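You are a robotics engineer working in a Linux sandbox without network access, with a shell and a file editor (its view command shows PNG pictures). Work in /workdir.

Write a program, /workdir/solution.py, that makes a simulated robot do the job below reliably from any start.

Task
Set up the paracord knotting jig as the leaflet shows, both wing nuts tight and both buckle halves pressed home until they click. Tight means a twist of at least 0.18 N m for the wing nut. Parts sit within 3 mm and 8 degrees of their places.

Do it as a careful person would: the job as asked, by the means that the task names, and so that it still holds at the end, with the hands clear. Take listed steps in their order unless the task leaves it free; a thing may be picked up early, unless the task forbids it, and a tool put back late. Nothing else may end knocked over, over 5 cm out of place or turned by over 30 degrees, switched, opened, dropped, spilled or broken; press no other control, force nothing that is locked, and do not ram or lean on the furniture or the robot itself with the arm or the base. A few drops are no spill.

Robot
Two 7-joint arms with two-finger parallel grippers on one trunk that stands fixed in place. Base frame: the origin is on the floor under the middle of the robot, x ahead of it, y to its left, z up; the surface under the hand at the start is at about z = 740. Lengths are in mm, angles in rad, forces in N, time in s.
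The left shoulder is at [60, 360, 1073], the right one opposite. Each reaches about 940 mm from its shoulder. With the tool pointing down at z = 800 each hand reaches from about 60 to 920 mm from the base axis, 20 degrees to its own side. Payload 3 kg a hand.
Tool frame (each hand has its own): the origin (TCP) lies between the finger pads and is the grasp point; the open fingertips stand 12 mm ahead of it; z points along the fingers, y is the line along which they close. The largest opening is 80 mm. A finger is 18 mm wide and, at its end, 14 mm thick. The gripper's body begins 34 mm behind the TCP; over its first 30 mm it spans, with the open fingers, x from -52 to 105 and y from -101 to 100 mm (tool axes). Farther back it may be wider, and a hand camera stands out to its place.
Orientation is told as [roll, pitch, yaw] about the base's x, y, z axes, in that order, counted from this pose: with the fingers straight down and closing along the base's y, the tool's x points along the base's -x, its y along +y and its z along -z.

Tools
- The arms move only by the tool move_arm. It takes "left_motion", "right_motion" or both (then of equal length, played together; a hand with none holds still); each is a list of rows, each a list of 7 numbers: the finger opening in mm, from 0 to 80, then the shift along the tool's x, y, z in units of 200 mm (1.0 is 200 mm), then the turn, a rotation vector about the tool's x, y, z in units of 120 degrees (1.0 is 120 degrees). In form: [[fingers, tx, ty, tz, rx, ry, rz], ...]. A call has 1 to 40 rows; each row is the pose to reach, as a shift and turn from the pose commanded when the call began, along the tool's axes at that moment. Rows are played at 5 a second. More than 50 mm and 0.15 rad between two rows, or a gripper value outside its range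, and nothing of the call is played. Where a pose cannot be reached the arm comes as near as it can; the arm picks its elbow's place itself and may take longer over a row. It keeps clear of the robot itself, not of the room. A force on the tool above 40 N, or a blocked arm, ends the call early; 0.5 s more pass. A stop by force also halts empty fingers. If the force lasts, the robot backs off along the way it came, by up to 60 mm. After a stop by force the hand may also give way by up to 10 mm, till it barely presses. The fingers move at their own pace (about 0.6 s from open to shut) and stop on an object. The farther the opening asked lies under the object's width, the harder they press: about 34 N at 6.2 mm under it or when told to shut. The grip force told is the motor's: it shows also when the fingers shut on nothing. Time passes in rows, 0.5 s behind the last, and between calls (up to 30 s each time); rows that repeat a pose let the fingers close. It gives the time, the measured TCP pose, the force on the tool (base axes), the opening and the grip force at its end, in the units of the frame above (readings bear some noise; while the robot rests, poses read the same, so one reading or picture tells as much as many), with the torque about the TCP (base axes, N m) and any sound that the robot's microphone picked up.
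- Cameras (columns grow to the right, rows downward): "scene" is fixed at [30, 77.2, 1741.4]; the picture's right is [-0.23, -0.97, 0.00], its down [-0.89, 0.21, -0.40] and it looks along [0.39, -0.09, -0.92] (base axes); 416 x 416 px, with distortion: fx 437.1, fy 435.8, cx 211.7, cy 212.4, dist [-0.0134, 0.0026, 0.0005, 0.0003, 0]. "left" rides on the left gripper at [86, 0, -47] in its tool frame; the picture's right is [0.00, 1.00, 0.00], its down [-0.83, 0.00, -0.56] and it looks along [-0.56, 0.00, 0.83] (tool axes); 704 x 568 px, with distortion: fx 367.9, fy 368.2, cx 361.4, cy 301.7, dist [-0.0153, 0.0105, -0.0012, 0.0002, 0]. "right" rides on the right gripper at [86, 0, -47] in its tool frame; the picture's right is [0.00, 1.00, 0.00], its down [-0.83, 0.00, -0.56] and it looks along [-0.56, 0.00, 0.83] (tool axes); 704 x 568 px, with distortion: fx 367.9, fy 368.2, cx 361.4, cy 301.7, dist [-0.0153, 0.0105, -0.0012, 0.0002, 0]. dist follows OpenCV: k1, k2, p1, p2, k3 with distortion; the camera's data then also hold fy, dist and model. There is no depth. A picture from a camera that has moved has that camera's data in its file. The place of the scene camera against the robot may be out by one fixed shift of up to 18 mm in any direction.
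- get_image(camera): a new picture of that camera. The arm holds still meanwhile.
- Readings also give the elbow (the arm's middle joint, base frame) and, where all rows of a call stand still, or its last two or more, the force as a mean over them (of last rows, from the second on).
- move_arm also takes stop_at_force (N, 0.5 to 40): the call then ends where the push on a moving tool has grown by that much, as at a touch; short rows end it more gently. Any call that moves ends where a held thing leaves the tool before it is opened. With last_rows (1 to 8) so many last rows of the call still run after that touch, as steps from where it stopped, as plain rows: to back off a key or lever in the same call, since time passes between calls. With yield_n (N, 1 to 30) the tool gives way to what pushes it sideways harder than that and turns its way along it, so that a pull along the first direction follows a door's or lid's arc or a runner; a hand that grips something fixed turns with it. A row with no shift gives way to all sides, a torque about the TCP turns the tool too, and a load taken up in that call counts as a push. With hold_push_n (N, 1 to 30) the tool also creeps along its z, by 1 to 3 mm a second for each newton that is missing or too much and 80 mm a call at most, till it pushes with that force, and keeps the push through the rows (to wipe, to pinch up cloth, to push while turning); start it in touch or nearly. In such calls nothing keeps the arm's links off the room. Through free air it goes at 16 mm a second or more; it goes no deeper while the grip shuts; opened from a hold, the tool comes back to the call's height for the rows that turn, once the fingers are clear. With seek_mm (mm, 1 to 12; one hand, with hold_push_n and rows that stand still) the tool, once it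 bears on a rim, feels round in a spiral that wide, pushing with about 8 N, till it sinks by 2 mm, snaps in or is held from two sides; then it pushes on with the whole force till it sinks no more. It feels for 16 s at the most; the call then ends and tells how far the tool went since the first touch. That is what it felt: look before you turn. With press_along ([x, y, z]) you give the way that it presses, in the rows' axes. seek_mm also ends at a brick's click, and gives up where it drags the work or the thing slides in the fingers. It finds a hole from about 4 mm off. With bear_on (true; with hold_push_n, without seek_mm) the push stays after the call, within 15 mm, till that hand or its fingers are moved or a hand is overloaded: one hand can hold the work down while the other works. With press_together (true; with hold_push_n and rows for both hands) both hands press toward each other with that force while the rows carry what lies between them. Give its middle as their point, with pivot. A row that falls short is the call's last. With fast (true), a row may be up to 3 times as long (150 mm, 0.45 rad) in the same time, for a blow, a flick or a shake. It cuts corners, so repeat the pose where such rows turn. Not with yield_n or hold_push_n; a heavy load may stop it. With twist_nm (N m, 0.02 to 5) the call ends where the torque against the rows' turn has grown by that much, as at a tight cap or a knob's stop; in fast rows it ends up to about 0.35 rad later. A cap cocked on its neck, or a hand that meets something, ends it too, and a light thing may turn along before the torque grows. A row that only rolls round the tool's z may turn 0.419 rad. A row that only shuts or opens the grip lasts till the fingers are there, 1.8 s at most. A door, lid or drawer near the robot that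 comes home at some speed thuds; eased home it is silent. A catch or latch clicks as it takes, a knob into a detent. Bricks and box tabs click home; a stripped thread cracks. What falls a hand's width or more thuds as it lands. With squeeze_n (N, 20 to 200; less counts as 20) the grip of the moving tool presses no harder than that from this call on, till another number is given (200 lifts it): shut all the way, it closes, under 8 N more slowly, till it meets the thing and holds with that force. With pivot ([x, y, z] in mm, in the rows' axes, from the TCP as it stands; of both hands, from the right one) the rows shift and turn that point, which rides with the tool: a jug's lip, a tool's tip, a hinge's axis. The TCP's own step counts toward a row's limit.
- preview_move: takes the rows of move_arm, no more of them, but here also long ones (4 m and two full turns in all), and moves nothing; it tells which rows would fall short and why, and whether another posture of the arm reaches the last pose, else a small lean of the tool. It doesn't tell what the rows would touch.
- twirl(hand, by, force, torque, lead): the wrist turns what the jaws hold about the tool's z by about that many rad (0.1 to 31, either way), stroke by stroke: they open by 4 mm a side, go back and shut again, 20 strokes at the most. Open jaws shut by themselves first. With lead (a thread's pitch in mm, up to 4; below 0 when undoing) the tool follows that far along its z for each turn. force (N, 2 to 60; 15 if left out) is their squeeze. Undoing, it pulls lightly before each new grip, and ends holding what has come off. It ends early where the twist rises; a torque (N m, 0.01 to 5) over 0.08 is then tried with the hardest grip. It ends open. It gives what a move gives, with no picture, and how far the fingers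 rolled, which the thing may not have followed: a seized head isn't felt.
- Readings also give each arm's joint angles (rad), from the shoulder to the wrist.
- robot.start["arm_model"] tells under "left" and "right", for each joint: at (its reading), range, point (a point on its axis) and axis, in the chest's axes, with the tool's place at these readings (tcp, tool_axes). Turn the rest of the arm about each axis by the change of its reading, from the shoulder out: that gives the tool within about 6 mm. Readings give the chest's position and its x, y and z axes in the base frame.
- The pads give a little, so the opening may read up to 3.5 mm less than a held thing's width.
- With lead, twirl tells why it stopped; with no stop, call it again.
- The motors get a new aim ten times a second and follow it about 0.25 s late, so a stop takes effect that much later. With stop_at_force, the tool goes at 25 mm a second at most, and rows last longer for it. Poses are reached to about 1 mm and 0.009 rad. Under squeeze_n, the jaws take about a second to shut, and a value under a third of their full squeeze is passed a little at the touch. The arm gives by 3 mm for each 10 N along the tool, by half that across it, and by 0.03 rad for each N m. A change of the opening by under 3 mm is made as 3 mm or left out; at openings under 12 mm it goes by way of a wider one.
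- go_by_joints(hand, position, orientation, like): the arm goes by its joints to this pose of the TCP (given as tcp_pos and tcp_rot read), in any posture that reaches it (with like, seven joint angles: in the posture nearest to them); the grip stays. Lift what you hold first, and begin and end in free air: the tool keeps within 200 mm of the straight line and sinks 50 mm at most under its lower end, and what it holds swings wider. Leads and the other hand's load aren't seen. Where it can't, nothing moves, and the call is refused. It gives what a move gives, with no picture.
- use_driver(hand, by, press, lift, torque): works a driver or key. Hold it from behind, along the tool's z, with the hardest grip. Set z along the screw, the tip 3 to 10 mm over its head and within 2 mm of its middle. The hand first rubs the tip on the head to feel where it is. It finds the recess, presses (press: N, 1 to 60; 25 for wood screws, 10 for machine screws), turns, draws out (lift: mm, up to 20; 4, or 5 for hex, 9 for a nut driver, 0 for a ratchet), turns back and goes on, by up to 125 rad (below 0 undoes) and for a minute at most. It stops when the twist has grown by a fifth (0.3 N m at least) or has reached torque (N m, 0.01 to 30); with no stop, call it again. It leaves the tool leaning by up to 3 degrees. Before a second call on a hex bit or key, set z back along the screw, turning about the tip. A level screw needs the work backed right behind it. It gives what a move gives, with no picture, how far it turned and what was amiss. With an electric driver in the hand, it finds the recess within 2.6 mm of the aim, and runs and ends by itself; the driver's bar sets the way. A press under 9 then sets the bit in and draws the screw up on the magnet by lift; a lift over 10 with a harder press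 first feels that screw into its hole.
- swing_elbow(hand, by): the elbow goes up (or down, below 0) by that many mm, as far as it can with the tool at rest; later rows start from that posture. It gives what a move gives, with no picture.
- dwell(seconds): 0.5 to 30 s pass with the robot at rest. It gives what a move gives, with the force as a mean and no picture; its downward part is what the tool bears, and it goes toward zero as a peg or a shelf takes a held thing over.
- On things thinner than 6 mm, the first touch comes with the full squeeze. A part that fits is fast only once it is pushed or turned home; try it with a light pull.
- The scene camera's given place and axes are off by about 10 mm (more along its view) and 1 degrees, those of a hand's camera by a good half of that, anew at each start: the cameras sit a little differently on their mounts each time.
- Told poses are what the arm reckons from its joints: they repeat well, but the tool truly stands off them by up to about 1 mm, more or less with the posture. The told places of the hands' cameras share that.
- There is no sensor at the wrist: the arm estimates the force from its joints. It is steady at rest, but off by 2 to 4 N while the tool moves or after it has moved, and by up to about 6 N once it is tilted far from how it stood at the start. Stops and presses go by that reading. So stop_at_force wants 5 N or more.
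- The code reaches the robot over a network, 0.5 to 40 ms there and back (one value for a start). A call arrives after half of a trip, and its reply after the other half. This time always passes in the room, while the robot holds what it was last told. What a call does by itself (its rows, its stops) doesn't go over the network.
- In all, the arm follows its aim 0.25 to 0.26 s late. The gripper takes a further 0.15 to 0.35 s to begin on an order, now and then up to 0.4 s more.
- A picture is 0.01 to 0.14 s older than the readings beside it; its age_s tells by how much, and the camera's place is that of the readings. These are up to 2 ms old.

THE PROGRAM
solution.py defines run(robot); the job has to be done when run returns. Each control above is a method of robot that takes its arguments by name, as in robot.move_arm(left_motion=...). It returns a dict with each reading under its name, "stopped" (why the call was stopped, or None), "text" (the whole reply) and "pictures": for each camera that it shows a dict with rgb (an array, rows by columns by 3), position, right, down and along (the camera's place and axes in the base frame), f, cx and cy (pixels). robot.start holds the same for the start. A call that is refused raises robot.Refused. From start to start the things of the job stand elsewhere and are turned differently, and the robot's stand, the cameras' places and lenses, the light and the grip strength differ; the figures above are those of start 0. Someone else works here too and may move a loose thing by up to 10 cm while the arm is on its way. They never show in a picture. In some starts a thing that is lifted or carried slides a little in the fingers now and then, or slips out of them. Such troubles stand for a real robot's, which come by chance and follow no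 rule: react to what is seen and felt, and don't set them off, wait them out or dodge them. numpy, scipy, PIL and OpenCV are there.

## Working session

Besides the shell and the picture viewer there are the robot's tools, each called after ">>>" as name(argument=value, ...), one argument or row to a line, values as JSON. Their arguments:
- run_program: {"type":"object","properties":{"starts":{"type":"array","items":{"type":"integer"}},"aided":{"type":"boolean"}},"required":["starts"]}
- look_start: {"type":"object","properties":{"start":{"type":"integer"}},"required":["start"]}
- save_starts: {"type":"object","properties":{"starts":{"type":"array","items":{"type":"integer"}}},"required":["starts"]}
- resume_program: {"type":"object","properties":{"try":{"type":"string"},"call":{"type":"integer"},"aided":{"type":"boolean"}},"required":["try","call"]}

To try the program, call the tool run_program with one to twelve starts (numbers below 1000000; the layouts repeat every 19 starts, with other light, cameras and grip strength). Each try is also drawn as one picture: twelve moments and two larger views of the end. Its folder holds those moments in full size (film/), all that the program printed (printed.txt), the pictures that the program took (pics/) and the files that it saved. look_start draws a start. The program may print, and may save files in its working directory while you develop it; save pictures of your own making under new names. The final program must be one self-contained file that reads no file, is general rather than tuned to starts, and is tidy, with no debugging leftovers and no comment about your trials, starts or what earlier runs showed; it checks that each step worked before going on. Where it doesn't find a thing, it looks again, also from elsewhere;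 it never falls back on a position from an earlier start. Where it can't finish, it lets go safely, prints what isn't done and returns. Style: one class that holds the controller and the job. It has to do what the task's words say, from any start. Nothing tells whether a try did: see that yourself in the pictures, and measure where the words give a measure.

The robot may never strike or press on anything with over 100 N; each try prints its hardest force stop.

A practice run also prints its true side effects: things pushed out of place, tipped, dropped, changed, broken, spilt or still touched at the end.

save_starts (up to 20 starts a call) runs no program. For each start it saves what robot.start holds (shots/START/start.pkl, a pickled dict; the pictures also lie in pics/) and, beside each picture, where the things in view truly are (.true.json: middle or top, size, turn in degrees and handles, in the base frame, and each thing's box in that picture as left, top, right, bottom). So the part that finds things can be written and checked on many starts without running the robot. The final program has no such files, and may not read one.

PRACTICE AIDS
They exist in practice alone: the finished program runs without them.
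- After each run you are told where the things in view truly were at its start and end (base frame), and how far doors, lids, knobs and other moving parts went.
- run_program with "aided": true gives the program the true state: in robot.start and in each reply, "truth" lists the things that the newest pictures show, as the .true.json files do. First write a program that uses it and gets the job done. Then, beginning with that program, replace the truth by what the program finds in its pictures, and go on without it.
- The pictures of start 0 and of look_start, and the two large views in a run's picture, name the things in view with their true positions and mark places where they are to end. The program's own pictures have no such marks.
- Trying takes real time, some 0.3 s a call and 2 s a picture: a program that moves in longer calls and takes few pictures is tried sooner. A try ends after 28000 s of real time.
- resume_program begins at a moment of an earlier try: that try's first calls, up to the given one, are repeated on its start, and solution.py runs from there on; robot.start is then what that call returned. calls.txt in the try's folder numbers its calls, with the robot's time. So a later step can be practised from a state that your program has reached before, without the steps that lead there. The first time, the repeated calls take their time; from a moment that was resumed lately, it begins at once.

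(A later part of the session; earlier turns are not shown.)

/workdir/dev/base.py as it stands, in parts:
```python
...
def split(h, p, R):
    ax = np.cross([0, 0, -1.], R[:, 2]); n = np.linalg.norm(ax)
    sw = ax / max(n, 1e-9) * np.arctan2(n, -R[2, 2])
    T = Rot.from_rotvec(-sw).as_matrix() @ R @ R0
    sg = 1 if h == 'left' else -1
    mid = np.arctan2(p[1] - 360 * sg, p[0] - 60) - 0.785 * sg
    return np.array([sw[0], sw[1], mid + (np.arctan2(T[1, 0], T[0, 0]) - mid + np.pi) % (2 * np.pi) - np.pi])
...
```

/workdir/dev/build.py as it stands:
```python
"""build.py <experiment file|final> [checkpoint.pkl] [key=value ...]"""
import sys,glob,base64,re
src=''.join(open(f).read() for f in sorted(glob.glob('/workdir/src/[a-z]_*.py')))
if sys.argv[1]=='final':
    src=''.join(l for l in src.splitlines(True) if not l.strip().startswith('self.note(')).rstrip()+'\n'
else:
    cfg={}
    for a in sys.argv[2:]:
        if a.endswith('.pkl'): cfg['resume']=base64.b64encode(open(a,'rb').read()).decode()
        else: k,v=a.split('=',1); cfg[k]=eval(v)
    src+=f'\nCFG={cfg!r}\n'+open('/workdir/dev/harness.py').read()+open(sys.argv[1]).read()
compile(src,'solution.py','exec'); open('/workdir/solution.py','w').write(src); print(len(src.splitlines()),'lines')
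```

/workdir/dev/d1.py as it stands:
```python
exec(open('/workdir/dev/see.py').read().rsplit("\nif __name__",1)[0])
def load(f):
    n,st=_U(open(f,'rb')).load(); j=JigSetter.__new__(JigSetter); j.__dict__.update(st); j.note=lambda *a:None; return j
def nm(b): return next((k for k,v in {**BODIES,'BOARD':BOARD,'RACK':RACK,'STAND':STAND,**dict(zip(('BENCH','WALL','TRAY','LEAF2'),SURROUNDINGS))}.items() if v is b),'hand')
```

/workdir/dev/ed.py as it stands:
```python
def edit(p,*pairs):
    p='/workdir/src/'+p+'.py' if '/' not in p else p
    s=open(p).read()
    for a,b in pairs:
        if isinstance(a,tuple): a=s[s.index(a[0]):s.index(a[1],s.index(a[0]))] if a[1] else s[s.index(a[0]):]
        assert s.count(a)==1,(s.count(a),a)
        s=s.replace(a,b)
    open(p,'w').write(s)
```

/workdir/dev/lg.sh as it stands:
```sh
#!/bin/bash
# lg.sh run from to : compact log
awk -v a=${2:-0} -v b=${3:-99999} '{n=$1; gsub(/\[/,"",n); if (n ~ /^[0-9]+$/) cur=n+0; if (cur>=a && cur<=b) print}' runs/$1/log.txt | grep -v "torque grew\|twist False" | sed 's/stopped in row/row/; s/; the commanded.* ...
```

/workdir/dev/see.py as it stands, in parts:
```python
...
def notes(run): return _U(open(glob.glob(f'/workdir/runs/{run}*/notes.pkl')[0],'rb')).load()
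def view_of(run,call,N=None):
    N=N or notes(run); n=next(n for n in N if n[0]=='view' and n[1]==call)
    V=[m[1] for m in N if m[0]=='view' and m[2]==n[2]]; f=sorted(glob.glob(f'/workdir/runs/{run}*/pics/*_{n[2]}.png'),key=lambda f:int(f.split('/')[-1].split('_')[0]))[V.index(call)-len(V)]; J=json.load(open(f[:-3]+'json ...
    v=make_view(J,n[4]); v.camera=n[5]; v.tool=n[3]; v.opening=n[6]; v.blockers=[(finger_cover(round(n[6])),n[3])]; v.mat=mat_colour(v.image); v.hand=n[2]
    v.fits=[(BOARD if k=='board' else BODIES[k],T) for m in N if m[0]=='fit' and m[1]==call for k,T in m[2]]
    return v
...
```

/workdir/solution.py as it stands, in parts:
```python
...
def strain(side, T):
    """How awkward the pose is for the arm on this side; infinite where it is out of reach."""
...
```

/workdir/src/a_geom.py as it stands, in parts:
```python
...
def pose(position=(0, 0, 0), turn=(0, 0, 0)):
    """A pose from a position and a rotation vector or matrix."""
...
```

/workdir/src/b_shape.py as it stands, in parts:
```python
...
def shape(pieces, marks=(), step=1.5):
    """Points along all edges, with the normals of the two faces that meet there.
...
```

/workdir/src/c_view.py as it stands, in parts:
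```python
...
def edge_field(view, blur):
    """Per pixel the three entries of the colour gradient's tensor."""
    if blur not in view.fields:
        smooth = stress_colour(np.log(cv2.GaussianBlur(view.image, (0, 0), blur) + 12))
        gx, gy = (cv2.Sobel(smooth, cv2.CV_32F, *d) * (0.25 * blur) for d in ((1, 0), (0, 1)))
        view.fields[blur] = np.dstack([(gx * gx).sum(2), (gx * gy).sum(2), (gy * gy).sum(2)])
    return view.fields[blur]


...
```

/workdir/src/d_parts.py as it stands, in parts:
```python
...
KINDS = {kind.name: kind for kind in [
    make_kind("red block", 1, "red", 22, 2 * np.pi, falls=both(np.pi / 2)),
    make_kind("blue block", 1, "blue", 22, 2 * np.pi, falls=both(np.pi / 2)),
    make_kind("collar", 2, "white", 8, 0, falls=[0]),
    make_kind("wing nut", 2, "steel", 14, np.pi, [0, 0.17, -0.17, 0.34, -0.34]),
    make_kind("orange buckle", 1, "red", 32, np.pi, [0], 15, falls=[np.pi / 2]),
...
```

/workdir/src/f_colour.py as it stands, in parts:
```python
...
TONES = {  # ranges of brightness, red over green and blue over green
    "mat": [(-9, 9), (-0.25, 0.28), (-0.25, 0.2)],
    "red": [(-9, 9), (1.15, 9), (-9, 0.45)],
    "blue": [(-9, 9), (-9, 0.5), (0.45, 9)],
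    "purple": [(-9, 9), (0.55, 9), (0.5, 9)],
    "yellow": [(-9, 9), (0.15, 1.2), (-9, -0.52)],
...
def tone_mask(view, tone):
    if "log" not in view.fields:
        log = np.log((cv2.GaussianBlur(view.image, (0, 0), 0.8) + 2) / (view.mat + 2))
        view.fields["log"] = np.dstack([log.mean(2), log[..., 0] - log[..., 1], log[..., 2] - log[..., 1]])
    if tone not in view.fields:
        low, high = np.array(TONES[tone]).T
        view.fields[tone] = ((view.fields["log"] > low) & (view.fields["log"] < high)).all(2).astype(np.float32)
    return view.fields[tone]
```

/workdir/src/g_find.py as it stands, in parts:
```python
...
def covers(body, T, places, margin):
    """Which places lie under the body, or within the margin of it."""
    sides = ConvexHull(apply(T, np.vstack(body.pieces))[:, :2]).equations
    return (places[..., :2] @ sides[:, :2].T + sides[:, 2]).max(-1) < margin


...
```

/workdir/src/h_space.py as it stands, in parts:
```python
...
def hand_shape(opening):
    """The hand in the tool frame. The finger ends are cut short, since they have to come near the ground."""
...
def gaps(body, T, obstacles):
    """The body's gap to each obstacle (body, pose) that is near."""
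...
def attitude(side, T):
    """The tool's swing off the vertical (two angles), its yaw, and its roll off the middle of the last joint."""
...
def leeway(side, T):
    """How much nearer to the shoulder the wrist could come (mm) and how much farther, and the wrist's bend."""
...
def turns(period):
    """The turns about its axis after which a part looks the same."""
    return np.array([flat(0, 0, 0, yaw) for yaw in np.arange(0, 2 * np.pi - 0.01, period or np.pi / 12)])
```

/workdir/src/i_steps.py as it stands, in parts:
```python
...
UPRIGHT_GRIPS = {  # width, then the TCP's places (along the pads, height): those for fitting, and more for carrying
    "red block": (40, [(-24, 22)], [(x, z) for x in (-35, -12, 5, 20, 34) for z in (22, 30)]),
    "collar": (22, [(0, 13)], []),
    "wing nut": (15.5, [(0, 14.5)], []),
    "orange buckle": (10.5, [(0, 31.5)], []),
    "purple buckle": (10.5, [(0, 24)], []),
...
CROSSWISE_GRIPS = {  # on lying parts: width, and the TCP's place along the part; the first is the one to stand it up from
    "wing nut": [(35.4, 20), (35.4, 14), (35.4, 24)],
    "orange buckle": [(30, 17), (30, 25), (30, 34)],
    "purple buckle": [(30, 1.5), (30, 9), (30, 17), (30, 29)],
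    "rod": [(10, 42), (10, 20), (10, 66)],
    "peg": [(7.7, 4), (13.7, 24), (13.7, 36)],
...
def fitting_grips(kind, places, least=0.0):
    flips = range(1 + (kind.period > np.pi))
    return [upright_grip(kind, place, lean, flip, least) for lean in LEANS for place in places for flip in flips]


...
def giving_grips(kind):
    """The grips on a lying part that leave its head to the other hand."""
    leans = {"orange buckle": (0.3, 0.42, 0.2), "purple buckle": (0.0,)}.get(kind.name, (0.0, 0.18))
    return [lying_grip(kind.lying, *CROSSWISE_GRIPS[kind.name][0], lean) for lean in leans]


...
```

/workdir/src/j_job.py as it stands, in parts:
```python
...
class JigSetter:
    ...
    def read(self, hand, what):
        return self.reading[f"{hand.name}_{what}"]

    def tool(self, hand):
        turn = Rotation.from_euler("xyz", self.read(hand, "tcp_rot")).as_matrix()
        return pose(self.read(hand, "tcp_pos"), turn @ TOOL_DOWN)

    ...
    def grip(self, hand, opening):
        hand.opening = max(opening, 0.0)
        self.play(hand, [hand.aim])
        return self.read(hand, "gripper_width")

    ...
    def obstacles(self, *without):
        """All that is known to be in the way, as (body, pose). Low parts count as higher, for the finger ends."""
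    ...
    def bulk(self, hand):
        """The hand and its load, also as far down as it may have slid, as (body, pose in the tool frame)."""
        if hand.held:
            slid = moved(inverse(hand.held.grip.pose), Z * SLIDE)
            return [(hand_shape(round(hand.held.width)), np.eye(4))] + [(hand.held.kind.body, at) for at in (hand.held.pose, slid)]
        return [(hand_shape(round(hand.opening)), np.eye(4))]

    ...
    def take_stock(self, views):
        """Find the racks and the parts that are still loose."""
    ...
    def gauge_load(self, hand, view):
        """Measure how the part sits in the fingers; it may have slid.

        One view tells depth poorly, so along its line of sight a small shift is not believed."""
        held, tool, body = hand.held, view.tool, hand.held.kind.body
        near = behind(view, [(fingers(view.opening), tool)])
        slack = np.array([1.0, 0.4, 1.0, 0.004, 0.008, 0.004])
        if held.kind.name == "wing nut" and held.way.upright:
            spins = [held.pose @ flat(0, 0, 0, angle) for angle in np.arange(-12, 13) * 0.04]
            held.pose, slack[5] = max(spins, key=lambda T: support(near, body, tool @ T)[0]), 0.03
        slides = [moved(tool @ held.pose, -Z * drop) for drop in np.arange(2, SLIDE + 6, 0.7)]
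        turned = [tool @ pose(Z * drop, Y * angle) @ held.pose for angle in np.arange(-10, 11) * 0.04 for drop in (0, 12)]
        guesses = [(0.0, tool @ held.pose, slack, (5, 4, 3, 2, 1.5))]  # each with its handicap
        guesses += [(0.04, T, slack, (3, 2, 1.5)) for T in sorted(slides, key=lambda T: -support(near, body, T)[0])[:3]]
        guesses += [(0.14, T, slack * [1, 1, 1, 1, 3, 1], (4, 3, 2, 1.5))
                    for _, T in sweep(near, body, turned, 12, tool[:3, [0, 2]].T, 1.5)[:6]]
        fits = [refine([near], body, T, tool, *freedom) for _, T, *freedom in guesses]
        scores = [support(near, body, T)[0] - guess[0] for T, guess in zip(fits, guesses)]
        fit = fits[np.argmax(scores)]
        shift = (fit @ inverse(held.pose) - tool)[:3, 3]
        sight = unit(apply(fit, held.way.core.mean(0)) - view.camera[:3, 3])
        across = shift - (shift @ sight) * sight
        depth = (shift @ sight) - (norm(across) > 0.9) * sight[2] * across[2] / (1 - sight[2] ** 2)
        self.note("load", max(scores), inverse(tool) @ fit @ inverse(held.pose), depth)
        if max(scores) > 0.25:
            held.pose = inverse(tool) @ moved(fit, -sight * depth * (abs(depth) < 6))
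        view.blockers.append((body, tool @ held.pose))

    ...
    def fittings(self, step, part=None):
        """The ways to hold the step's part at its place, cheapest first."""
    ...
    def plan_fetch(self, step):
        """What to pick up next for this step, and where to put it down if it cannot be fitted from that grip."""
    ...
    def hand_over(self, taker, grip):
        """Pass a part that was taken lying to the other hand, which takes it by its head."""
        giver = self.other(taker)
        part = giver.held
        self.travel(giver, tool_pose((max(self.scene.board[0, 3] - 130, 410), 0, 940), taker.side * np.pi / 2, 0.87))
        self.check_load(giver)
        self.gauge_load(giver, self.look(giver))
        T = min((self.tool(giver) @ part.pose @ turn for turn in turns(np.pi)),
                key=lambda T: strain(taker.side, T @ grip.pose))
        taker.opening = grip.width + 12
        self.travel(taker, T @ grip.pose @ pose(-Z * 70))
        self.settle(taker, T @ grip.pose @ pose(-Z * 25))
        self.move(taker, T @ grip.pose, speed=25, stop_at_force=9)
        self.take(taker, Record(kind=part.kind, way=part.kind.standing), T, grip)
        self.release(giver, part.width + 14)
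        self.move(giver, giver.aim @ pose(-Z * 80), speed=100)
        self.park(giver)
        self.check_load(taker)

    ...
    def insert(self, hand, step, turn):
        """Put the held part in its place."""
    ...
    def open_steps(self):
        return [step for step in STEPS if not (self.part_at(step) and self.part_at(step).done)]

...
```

View /workdir/dev/v/a.png

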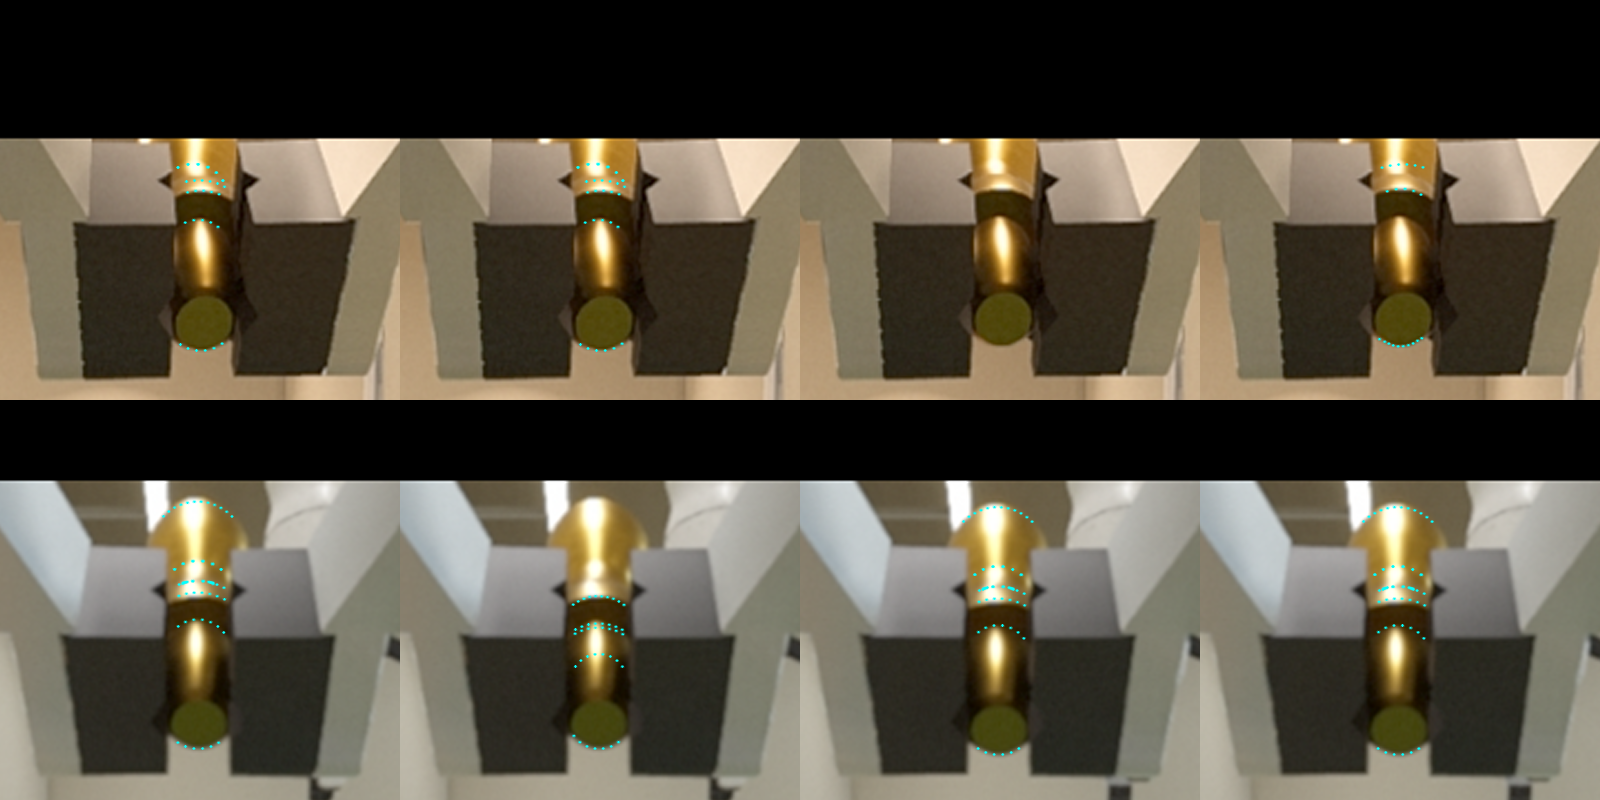

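```bash
cd /workdir && export OMP_NUM_THREADS=1 OPENBLAS_NUM_THREADS=1; for r in runs/03[2-7]* runs/041* runs/047* runs/049* runs/050*; do awk -v r=$r '/ plan /{p=$4" "$5; prev=""} / mouth /{prev=""} / load /{ if (prev!="") print prev; l=$0; gsub(/[\[\]]/," ",l); split(l,a," "); prev=""; if (a[5]*a[5]+a[7]*a[7]>5) prev=substr(r,6)" "p" "a[1]" "a[4]" shift "a[5]" "a[7]" turn "a[9]" depth "a[11]" next: "; else prev=""; if (q!="") {print "     ",$0; q=""}}' $r/log.txt; done
cat > dev/t38.py <<'E'
exec(open('/workdir/dev/d1.py').read())
for name in ['orange buckle','purple buckle','rod','peg','fid']:
    k=KINDS[name]; clear = CROSSWISE_GRIPS[name][0][1] + 27 * ("buckle" not in name)
    for g in giving_grips(k):
        R=[]
        for f in fitting_grips(k,UPRIGHT_GRIPS[name][1]):
            if f.place[1]>clear and abs(f.lean)<0.2:
                R.append([round(float(gaps(hand_shape(round(f.width+12)),turn@f.pose,[(hand_shape(round(g.width)),g.pose)]).min()),1) for turn in turns(np.pi)])
        print(name,g.lean,R)
E
python dev/t38.py
cat > dev/t39.py <<'E'
exec(open('/workdir/dev/d1.py').read())
import resource, tracemalloc
run='050_start98'; j=load(f'/workdir/runs/{run}/ck60.pkl'); N=notes(run); C=[n[1] for n in N if n[0]=='view' and n[1]<=60]
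rss=lambda: resource.getrusage(0).ru_maxrss//1024
print('start',rss(),C)
views=[view_of(run,c,N) for c in C[:2]+C[5:8]+C[11:14]]; print('views',rss()); j.loose=[]
tracemalloc.start()
old=j.search
def s(*a):
    old(*a); print(a[1].name,rss(),[x>>20 for x in tracemalloc.get_traced_memory()]); tracemalloc.reset_peak()
j.search=s; j.take_stock(views)
E
python dev/t39.py | head -16
```

```text
035_start31 purple buckle 500 0.55 shift -2.29 1.18 turn -1.5 depth 2.6 next: 
035_start33 purple buckle 439 0.51 shift -2.29 2.12 turn 1.6 depth 3.0 next: 
035_start33 peg [553. 664 0.42 shift -8.72 2.33 turn 4.1 depth 9.8 next: 
047_start91 purple buckle 569 0.42 shift -11.88 -3.14 turn 22.5 depth 5.7 next: 
049_start92 orange buckle 510 0.52 shift 0.85 -2.14 turn -0.1 depth -2.3 next: 
orange buckle 0.3 [[6.0, 6.0], [4.3, 4.3], [4.3, 4.3]]
orange buckle 0.42 [[6.0, 6.0], [4.2, 4.2], [4.2, 4.2]]
orange buckle 0.2 [[5.1, 5.1], [2.2, 2.2], [2.2, 2.2]]
purple buckle 0.0 [[3.5, 3.5], [0.1, 0.1], [0.1, 0.1]]
rod 0.0 [[12.2, 12.2], [15.3, 15.3], [10.5, 10.5], [15.3, 15.3], [10.5, 10.5], [15.3, 15.3]]
rod 0.18 [[15.7, 15.7], [20.7, 20.7], [12.6, 12.6], [19.2, 19.2], [12.6, 12.6], [19.2, 19.2]]
peg 0.0 [[10.2, 10.2], [7.6, 7.6], [7.6, 7.6]]
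peg 0.18 [[13.7, 13.7], [11.1, 11.1], [11.1, 11.1]]
fid 0.0 [[11.0, 11.0], [18.2, 18.2], [8.5, 8.5], [15.6, 15.6], [8.5, 8.5], [15.6, 15.6]]
fid 0.18 [[13.7, 13.7], [18.7, 18.7], [10.9, 10.9], [18.2, 18.2], [10.9, 10.9], [18.2, 18.2]]
start 92 [3, 6, 13, 17, 21, 25, 29, 33, 40, 44, 48, 52, 56, 60]
views 146
red block 294 [113, 148]
blue block 303 [125, 160]
rod block 319 [138, 174]
spacer 329 [151, 186]
ball 341 [163, 198]
collar 398 [180, 229]
orange buckle 405 [180, 246]
purple buckle 405 [192, 246]
peg 416 [192, 258]
fid 416 [204, 258]
rod 428 [216, 270]
wing nut 440 [216, 282]
red block 440 [216, 222]
blue block 440 [216, 222]
```

```bash
cd /workdir && export OMP_NUM_THREADS=1 OPENBLAS_NUM_THREADS=1; python - <<'E'
import sys; sys.path.insert(0,'dev')
from ed import edit
edit('f_colour',(('''    if "log" not in view.fields:''',None),'''    """1 where the picture shows this tone, else 0."""
    if "tones" not in view.fields:
        log = np.log((cv2.GaussianBlur(view.image, (0, 0), 0.8) + 2) / (view.mat + 2).astype(np.float32))
        log = np.dstack([log.mean(2), log[..., 0] - log[..., 1], log[..., 2] - log[..., 1]])
        view.fields["tones"] = {name: np.packbits(cv2.inRange(log, *zip(*ranges)), axis=1) for name, ranges in TONES.items()}
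    return np.unpackbits(view.fields["tones"][tone], axis=1, count=view.image.shape[1]).astype(np.float32)


'''))
edit('c_view',('''    if blur not in view.fields:
''','''    if view.fields.get("blur") != blur:
'''),('''        view.fields[blur] = np.dstack([(gx * gx).sum(2), (gx * gy).sum(2), (gy * gy).sum(2)])
    return view.fields[blur]''','''        view.fields.update(blur=blur, edges=np.dstack([(gx * gx).sum(2), (gx * gy).sum(2), (gy * gy).sum(2)]))
    return view.fields["edges"]'''))
edit('g_find',('''    return (places[..., :2] @ sides[:, :2].T + sides[:, 2]).max(-1) < margin''','''    return np.all([places[..., :2] @ side[:2] + side[2] < margin for side in sides], axis=0)'''))
edit('j_job',('''for angle in np.arange(-10, 11) * 0.04 for drop in (0, 12)]
''','''for angle in np.arange(-10, 11) * 0.04
                  for drop in (0, 12) if held.way.upright]
'''),
('''        taker.opening = grip.width + 12
''','''        taker.opening = grip.width + 12
        if gaps(hand_shape(round(taker.opening)), T @ grip.pose, [(self.bulk(giver)[0][0], self.tool(giver))]).min() < -2.5:
            raise RuntimeError(f"the {part.kind.name} has slid too far to be handed over")
'''))
E
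time python dev/t39.py | head -14; tail -c 300 src/f_colour.py; head -3 src/g_find.py
```

```text
start 93 [3, 6, 13, 17, 21, 25, 29, 33, 40, 44, 48, 52, 56, 60]
views 146
red block 217 [43, 79]
blue block 218 [44, 78]
rod block 228 [53, 89]
spacer 231 [53, 88]
ball 231 [53, 88]
collar 233 [53, 92]
orange buckle 235 [53, 88]
purple buckle 235 [53, 88]
peg 235 [53, 88]
fid 235 [53, 85]
rod 235 [53, 88]
wing nut 235 [53, 88]
.mean(2), log[..., 0] - log[..., 1], log[..., 2] - log[..., 1]])
        view.fields["tones"] = {name: np.packbits(cv2.inRange(log, *zip(*ranges)), axis=1) for name, ranges in TONES.items()}
    return np.unpackbits(view.fields["tones"][tone], axis=1, count=view.image.shape[1]).astype(np.float32)


# ---------------------------------------------------------------- finding things

def clear_mask(view):
real	2m21.873s
user	2m21.568s
sys	0m3.290s
```

```bash
cd /workdir && export OMP_NUM_THREADS=1 OPENBLAS_NUM_THREADS=1; cat > dev/t40.py <<'E'
exec(open('/workdir/dev/d1.py').read())
import resource, cProfile, pstats
run='050_start98'; j=load(f'/workdir/runs/{run}/ck60.pkl'); N=notes(run); C=[n[1] for n in N if n[0]=='view' and n[1]<=60]
views=[view_of(run,c,N) for c in C[:2]+C[5:8]+C[11:14]]; old=j.loose; j.loose=[]
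for v,h in zip(views,j.hands): v.camera=v.told@h.mount
cProfile.run('j.take_stock(views)','/tmp/prof'); pstats.Stats('/tmp/prof').sort_stats('cumtime').print_stats(22)
print([(p.kind.name[:3],round(float(p.score),2)) for p in j.loose]); print([(p.kind.name[:3],round(float(p.score),2)) for p in old]); print(resource.getrusage(0).ru_maxrss//1024)
E
python dev/t40.py | cut -c1-400 | grep -v "^$"
```

```text
Sun Dec 27 21:44:01 2026    /tmp/prof
         4859779 function calls in 49.929 seconds
   Ordered by: cumulative time
   List reduced from 221 to 22 due to restriction <22>
   ncalls  tottime  percall  cumtime  percall filename:lineno(function)
        1    0.000    0.000   49.929   49.929 {built-in method builtins.exec}
        1    0.000    0.000   49.929   49.929 <string>:1(<module>)
        1    0.001    0.001   49.929   49.929 /workdir/src/j_job.py:217(take_stock)
       24    0.002    0.000   47.844    1.994 /workdir/src/j_job.py:246(search)
       12    0.001    0.000   47.672    3.973 /workdir/src/g_find.py:239(find_parts)
       23    0.062    0.003   46.872    2.038 /workdir/src/g_find.py:192(find_candidates)
       86    0.023    0.000   21.922    0.255 /workdir/src/g_find.py:116(lay)
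       38    0.049    0.001   21.768    0.573 /workdir/src/g_find.py:51(find_patches)
      366    0.122    0.000   20.856    0.057 /workdir/src/g_find.py:39(patch_scores)
     2196    0.063    0.000   16.325    0.007 /workdir/src/g_find.py:47(<genexpr>)
     1830   16.172    0.009   16.172    0.009 {filter2D}
      170    1.245    0.007   10.129    0.060 /workdir/src/c_view.py:166(sweep)
      258    0.241    0.001    9.657    0.037 /workdir/src/c_view.py:107(refine)
     7774    1.133    0.000    9.585    0.001 /workdir/src/c_view.py:43(outline)
    30080    2.669    0.000    5.128    0.000 /workdir/src/b_shape.py:56(hidden)
     4444    1.626    0.000    5.106    0.001 /workdir/src/c_view.py:69(find_edges)
   197748    4.546    0.000    4.546    0.000 {method 'reduce' of 'numpy.ufunc' objects}
     9576    0.420    0.000    3.874    0.000 /workdir/src/c_view.py:34(in_sight)
     3158    1.907    0.001    3.651    0.001 /workdir/src/c_view.py:145(edge_response)
      366    3.568    0.010    3.568    0.010 {method 'sort' of 'numpy.ndarray' objects}
       43    0.611    0.014    3.535    0.082 /workdir/src/g_find.py:20(tone_map)
[('red', 0.77), ('blu', 0.72), ('rod', 0.75), ('spa', 0.71), ('bal', 0.57), ('col', 0.79), ('col', 0.76), ('ora', 0.67), ('pur', 0.6), ('peg', 0.67), ('peg', 0.62), ('peg', 0.62), ('peg', 0.58), ('fid', 0.63), ('rod', 0.63), ('rod', 0.63), ('rod', 0.59), ('rod', 0.53), ('win', 0.67), ('win', 0.57)]
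[('red', 0.77), ('blu', 0.72), ('rod', 0.75), ('spa', 0.71), ('bal', 0.57), ('col', 0.79), ('col', 0.76), ('ora', 0.67), ('pur', 0.6), ('peg', 0.67), ('peg', 0.62), ('peg', 0.62), ('peg', 0.58), ('fid', 0.63), ('rod', 0.63), ('rod', 0.63), ('rod', 0.59), ('rod', 0.53), ('win', 0.67), ('win', 0.57)]
232
```

```bash
cd /workdir && export OMP_NUM_THREADS=1 OPENBLAS_NUM_THREADS=1; cat > dev/t41.py <<'E'
exec(open('/workdir/dev/d1.py').read())
for a in sys.argv[1:]:
    run,ck=a.split(':'); j=load(f'/workdir/runs/{run}/ck{ck}.pkl'); st=j.open_steps()[0]
    p=j.plan_fetch(st); f=p.fitting; T=f.pose@f.grip.pose
    print(f.hand.name,f.cost,f.grip.lean,f.grip.place,T[:3,3],leeway(f.hand.side,T),attitude(f.hand.side,T),gaps(hand_shape(10),T,j.obstacles(p.part)).min())
    for f in j.fittings(st)[:6]: T=f.pose@f.grip.pose; print('  ',f.hand.name,round(f.cost,1),f.grip.lean,f.grip.place,np.round(leeway(f.hand.side,T),2))
E
python dev/t41.py 050_start101:565 050_start111:664; dev/lg.sh 050_start101 565 660 | grep -v place
```

```text
left 2.022019806942522 0.0 (0, 76) [ 696.98 -114.1   837.65] (np.float64(319.74350228943626), np.float64(1.382089793227692), np.float64(1.1487175114471815)) (array([ 0.  , -0.  , -0.25]), np.float64(1.1768221655468478)) 13.104147946758214
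   right 0.4 0.0 (0, 76) [245.45 112.53   0.78]
   right 1.6 0.18 (0, 76) [199.4  140.46   0.55]
   right 1.8 0.0 (0, 84) [247.99 112.85   0.79]
   right 1.9 -0.18 (0, 76) [293.45  81.39   1.02]
   left 2.0 0.0 (0, 76) [319.74   1.38   1.15]
   left 2.2 0.18 (0, 76) [251.15  33.3    0.81]
left 4.75338663195504 0.35 (0, 76) [ 724.71 -140.9   838.07] (np.float64(245.00369182109156), np.float64(12.583763818081934), np.float64(0.7750184591054577)) (array([-0.34, -0.09, -1.31]), np.float64(0.12214467546916552)) 5.097306633707085
   right 0.4 0.0 (0, 76) [253.49  95.48   0.82]
   right 1.5 0.18 (0, 76) [236.89 105.68   0.73]
   right 1.7 -0.18 (0, 76) [287.11  74.26   0.99]
   right 1.8 0.0 (0, 84) [255.95  95.79   0.83]
   right 2.7 0.35 (0, 76) [224.83 112.93   0.67]
   right 2.9 -0.18 (0, 84) [275.85  83.21   0.93]
 565 1147.6 shows 0.73 0.51 [-0.5 0. -0. ] [0. 0.3 0. ]
 565 1147.6 == 12 rod
 565 1147.6 plan rod [709. 301. 745.] left cost 2.43 lean 0.00 yaw -0.00
 579 1173.9 load 0.78 [-0.24 0.06 0.8 ] [-0.1 -0.3 -0. ] 0.5
Trouble: the rod sits too badly in the fingers
 626 1251.0 stock [709. 22.] 2 spa70 peg66 peg62 peg60 peg55 fid86 rod56 rod50 MISSING []
 626 1251.0 == 12 rod
 626 1251.0 plan rod [539. -9. 740.] right cost 0.83 lean 0.00 yaw -0.00
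 641 1301.5 load 0.8 [0.21 -0.02 0.15] [-0.2 -0. 0. ] -0.1
 645 1309.7 mouth False 14.56
 646 1311.8 lower 0.26 [-0.37 0.42 -0.27]
 650 1315.6 shows 0.86 0.78 [-0. 0.2 0.2] [-0.2 -0. 0. ]
 650 1315.6 == 13 rod
 650 1315.6 plan rod [659. 300. 745.] left cost 7.41 lean 0.18 yaw -0.00
```

```bash
cd /workdir && python - <<'E'
import sys; sys.path.insert(0,'dev')
from ed import edit
edit('h_space',('''    return 1.5 * np.exp(-outward / 25) + 1.5 * np.exp(-inward / 12)''','''    return 1.5 * np.exp(-outward / 25) + 3 * np.exp(-outward / 4) + 1.5 * np.exp(-inward / 12)'''))
edit('j_job',('''        if gaps(hand_shape(round(hand.held.width)), target, self.obstacles()).min() < -1 or strain(hand.side, target) == np.inf:
''','''        room = gaps(hand_shape(round(hand.held.width)), target, self.obstacles()).min()
        if room < -1 or min(leeway(hand.side, target)[:2]) < -5:
'''))
E
sed -n 40,70p src/b_shape.py; cat src/e_hand.py; python dev/build.py final; python - <<'E'
import ast,re,collections
s=open('/workdir/solution.py').read(); t=ast.parse(s)
words=collections.Counter(re.findall(r'[A-Za-z_]\w*',s))
defs=[n.name for n in ast.walk(t) if isinstance(n,ast.FunctionDef)]+[x.id for n in t.body if isinstance(n,ast.Assign) for tt in n.targets for x in ast.walk(tt) if isinstance(x,ast.Name)]
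print('unused',[d for d in defs if words[d]<2])
for f in ast.walk(t):
    if isinstance(f,ast.FunctionDef):
        st={x.id for x in ast.walk(f) if isinstance(x,ast.Name) and isinstance(x.ctx,ast.Store)}|{a.arg for a in f.args.args}
        ld={x.id for x in ast.walk(f) if isinstance(x,ast.Name) and isinstance(x.ctx,ast.Load)}
        if st-ld-{'_'}: print(f.name,st-ld-{'_'})
L=s.splitlines(); print(len(L),collections.Counter(min(len(l)//5*5,140) for l in L if len(l)>=115))
E
which black ruff pyflakes flake8 2>/dev/null
```

```text
        count = max(1, round(length / step))
        for t in (np.arange(count) + 0.5) / count:
            rows.append([*(a + t * (b - a)), *(b - a) / length, *first, *second, is_mark, length / count / step])
    rows = np.array(rows)
    sparse = rows[np.unique(np.floor(rows[:, :3] / 4), axis=0, return_index=True)[1], :3]
    return Record(sparse=np.vstack([sparse, *pieces]), points=rows[:, :3], along=rows[:, 3:6], first=rows[:, 6:9], second=rows[:, 9:12],
                  mark=rows[:, 12] > 0, weight=rows[:, 13], crease=(rows[:, 6:9] * rows[:, 9:12]).sum(1) < 0.6,
                  planes=np.vstack(planes), starts=np.cumsum([0] + [len(p) for p in planes[:-1]]), pieces=pieces)


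def only(body, chosen):
    """The same body with only the chosen edge points."""
    keys = "points", "along", "first", "second", "mark", "weight", "crease"
    return changed(body, **{key: getattr(body, key)[chosen] for key in keys})


def hidden(body, T, points, eye):
    """Which of the points the body at pose T hides from the eye."""
    back = inverse(T)
    near = apply(back, points) @ body.planes[:, :3].T + body.planes[:, 3] + 0.15
    far = body.planes[:, :3] @ apply(back, eye) + body.planes[:, 3] + 0.15
    with np.errstate(divide="ignore", invalid="ignore"):
        t = near / (near - far)
    enters = np.maximum.reduceat(np.where(near > 0, np.where(far > 0, 2.0, t), 0.0), body.starts, axis=1)
    leaves = np.minimum.reduceat(np.where((near <= 0) & (far > 0), t, 1.0), body.starts, axis=1)
    return (enters < leaves).any(1)


# ---------------------------------------------------------------- the hand and its camera

def fingers(opening):
    """The finger ends as their own camera sees them, in the tool frame."""
    side = [(-7.7, -6.15), (9.0, -6.15), (9.0, 8.2), (7.0, 10.8), (-5.7, 10.8), (-7.7, 8.2)]
    pieces = []
    for sign in (1, -1):
        y = lambda *offsets: [sign * (opening / 2 + offset) for offset in offsets]
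        pieces += [np.array([(x, at, z) for x, z in side for at in ys]) for ys in (y(-0.45, 9.1), y(9.1, 14.0))]
        pieces.append(np.vstack([box((-7.7, 9), y(7.9, 15.3), [-6.16]), box(both(10.5), y(15.2, 23.1), [-20.3])]))
    return shape(pieces, step=1.0)


@cache
def finger_cover(opening):
    """What the fingers hide from a camera, with a little margin."""
    ys = [sign * (opening / 2 + np.array([-0.7, 15.0, 18.0, 36.0])) for sign in (1, -1)]
    return shape([np.vstack([box(both(9.8), y[:2], (-6.5, 11.5)), box(both(12), y[2:], [-36])]) for y in ys], step=50)


def twist_map(T, frame):
    """Turns a small motion, told in the frame's axes, into the same motion in T's axes."""
    D = inverse(T) @ frame
    R = D[:3, :3]
    return np.block([[R, np.cross(D[:3, 3], R.T).T], [np.zeros((3, 3)), R]])


def seat_camera(view):
    """The camera's rough seat on its mount, from where it sees the open fingers."""
    pads, bare = fingers(view.opening), changed(view, blockers=[], camera=view.told)
    right, down, _ = view.told[:3, :3].T
    sight = unit(view.tool[:3, 3] - view.told[:3, 3])
    tries = [moved(view.tool, sight * depth) for depth in np.arange(-24, 24.1, 1.2)]
    seats = [refine([bare], pads, T, T, [3] * 3 + [0.01] * 3, (5, 4, 3, 2, 1.5))
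             for _, T in sweep(bare, pads, tries, 18, (right, down), 2.0)[:8]]
    seat = max(seats, key=lambda T: support(bare, pads, T)[0])
    mount = inverse(view.told) @ view.tool @ inverse(seat) @ view.told
    view.camera = view.told @ mount
    return mount


def calibrate(views, board):
    """The camera's true seat on its mount and the board's pose, from views of the board and the open fingers."""
    pads, mount = fingers(views[0].opening), seat_camera(views[0])
    bare = [behind(view, []) for view in views]
    state, start = np.r_[mount[:3, 3], turn_of(mount), np.zeros(4)], board
    spread = np.array([9, 9, 9, 0.015, 0.015, 0.015, 9, 9, 2, 0.1])
    wobble = np.diag(np.array([0.3] * 3 + [0.001] * 3) ** 2)
    for round_, reaches in enumerate([(7, 5, 4, 3, 2), (4, 3, 2, 1.5), (2, 1.5, 1.5)]):
        normal = np.diag(spread ** -2.0)
        pull = -normal @ state
        for view, clear in zip(views, bare):
            view.camera = clear.camera = view.told @ mount
            guess = board if round_ else sweep(view, BOARD, [board], 14, blur=2.0)[0][1]
            for seen, body, T, begin in ((view, BOARD, board, guess), (clear, pads, view.tool, view.tool)):
                fit = refine([seen], body, begin, T, [3] * 3 + [0.02] * 3, reaches)
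                trust = firmness(seen, body, fit) / 4
                trust = np.linalg.solve(np.eye(6) + trust @ wobble * (1.0 if body is BOARD else 0.5), trust)
                gap = np.r_[(inverse(T) @ fit)[:3, 3], turn_of(inverse(T) @ fit)]
                rates = np.hstack([-twist_map(T, view.camera), np.eye(6)[:, [0, 1, 2, 5]] * (body is BOARD)])
                normal += rates.T @ trust @ rates
                pull += rates.T @ trust @ gap
        state = state + np.linalg.solve(normal, pull)
        mount, board = pose(state[:3], state[3:6]), start @ flat(*state[6:])
    for view in views:
        view.camera = view.told @ mount
    return mount, board


1952 lines
unused ['__init__']
motion {'self'}
rows {'self'}
bulk {'self'}
gauge_load {'self'}
click_home {'target'}
1952 Counter({115: 47, 120: 19, 125: 11, 130: 6, 135: 1, 140: 1})
```

```bash
cd /workdir; ls; wc -l src/*.py solution.py
```

```text
dev
pics
runs
shots
solution.py
src
start0
    76 src/a_geom.py
    67 src/b_shape.py
   184 src/c_view.py
   125 src/d_parts.py
    69 src/e_hand.py
    39 src/f_colour.py
   249 src/g_find.py
   106 src/h_space.py
   174 src/i_steps.py
   881 src/j_job.py
  1952 solution.py
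  3922 total
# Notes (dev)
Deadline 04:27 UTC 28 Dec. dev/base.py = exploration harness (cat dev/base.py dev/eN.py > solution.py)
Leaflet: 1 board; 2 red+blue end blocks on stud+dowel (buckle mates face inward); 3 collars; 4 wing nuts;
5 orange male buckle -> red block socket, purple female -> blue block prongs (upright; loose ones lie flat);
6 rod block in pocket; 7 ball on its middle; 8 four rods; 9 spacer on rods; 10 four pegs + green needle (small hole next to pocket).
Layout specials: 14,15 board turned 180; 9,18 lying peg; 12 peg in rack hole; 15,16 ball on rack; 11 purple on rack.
Board identical in all layouts (checked to 0.1mm). calibrate() in src/e_hand.py works on all 38 hands with 3 views (yaw 0, .8 + pitch .55; fingers OPEN); dev/cal19.pkl; loaded(i) gives calibrated views.
```

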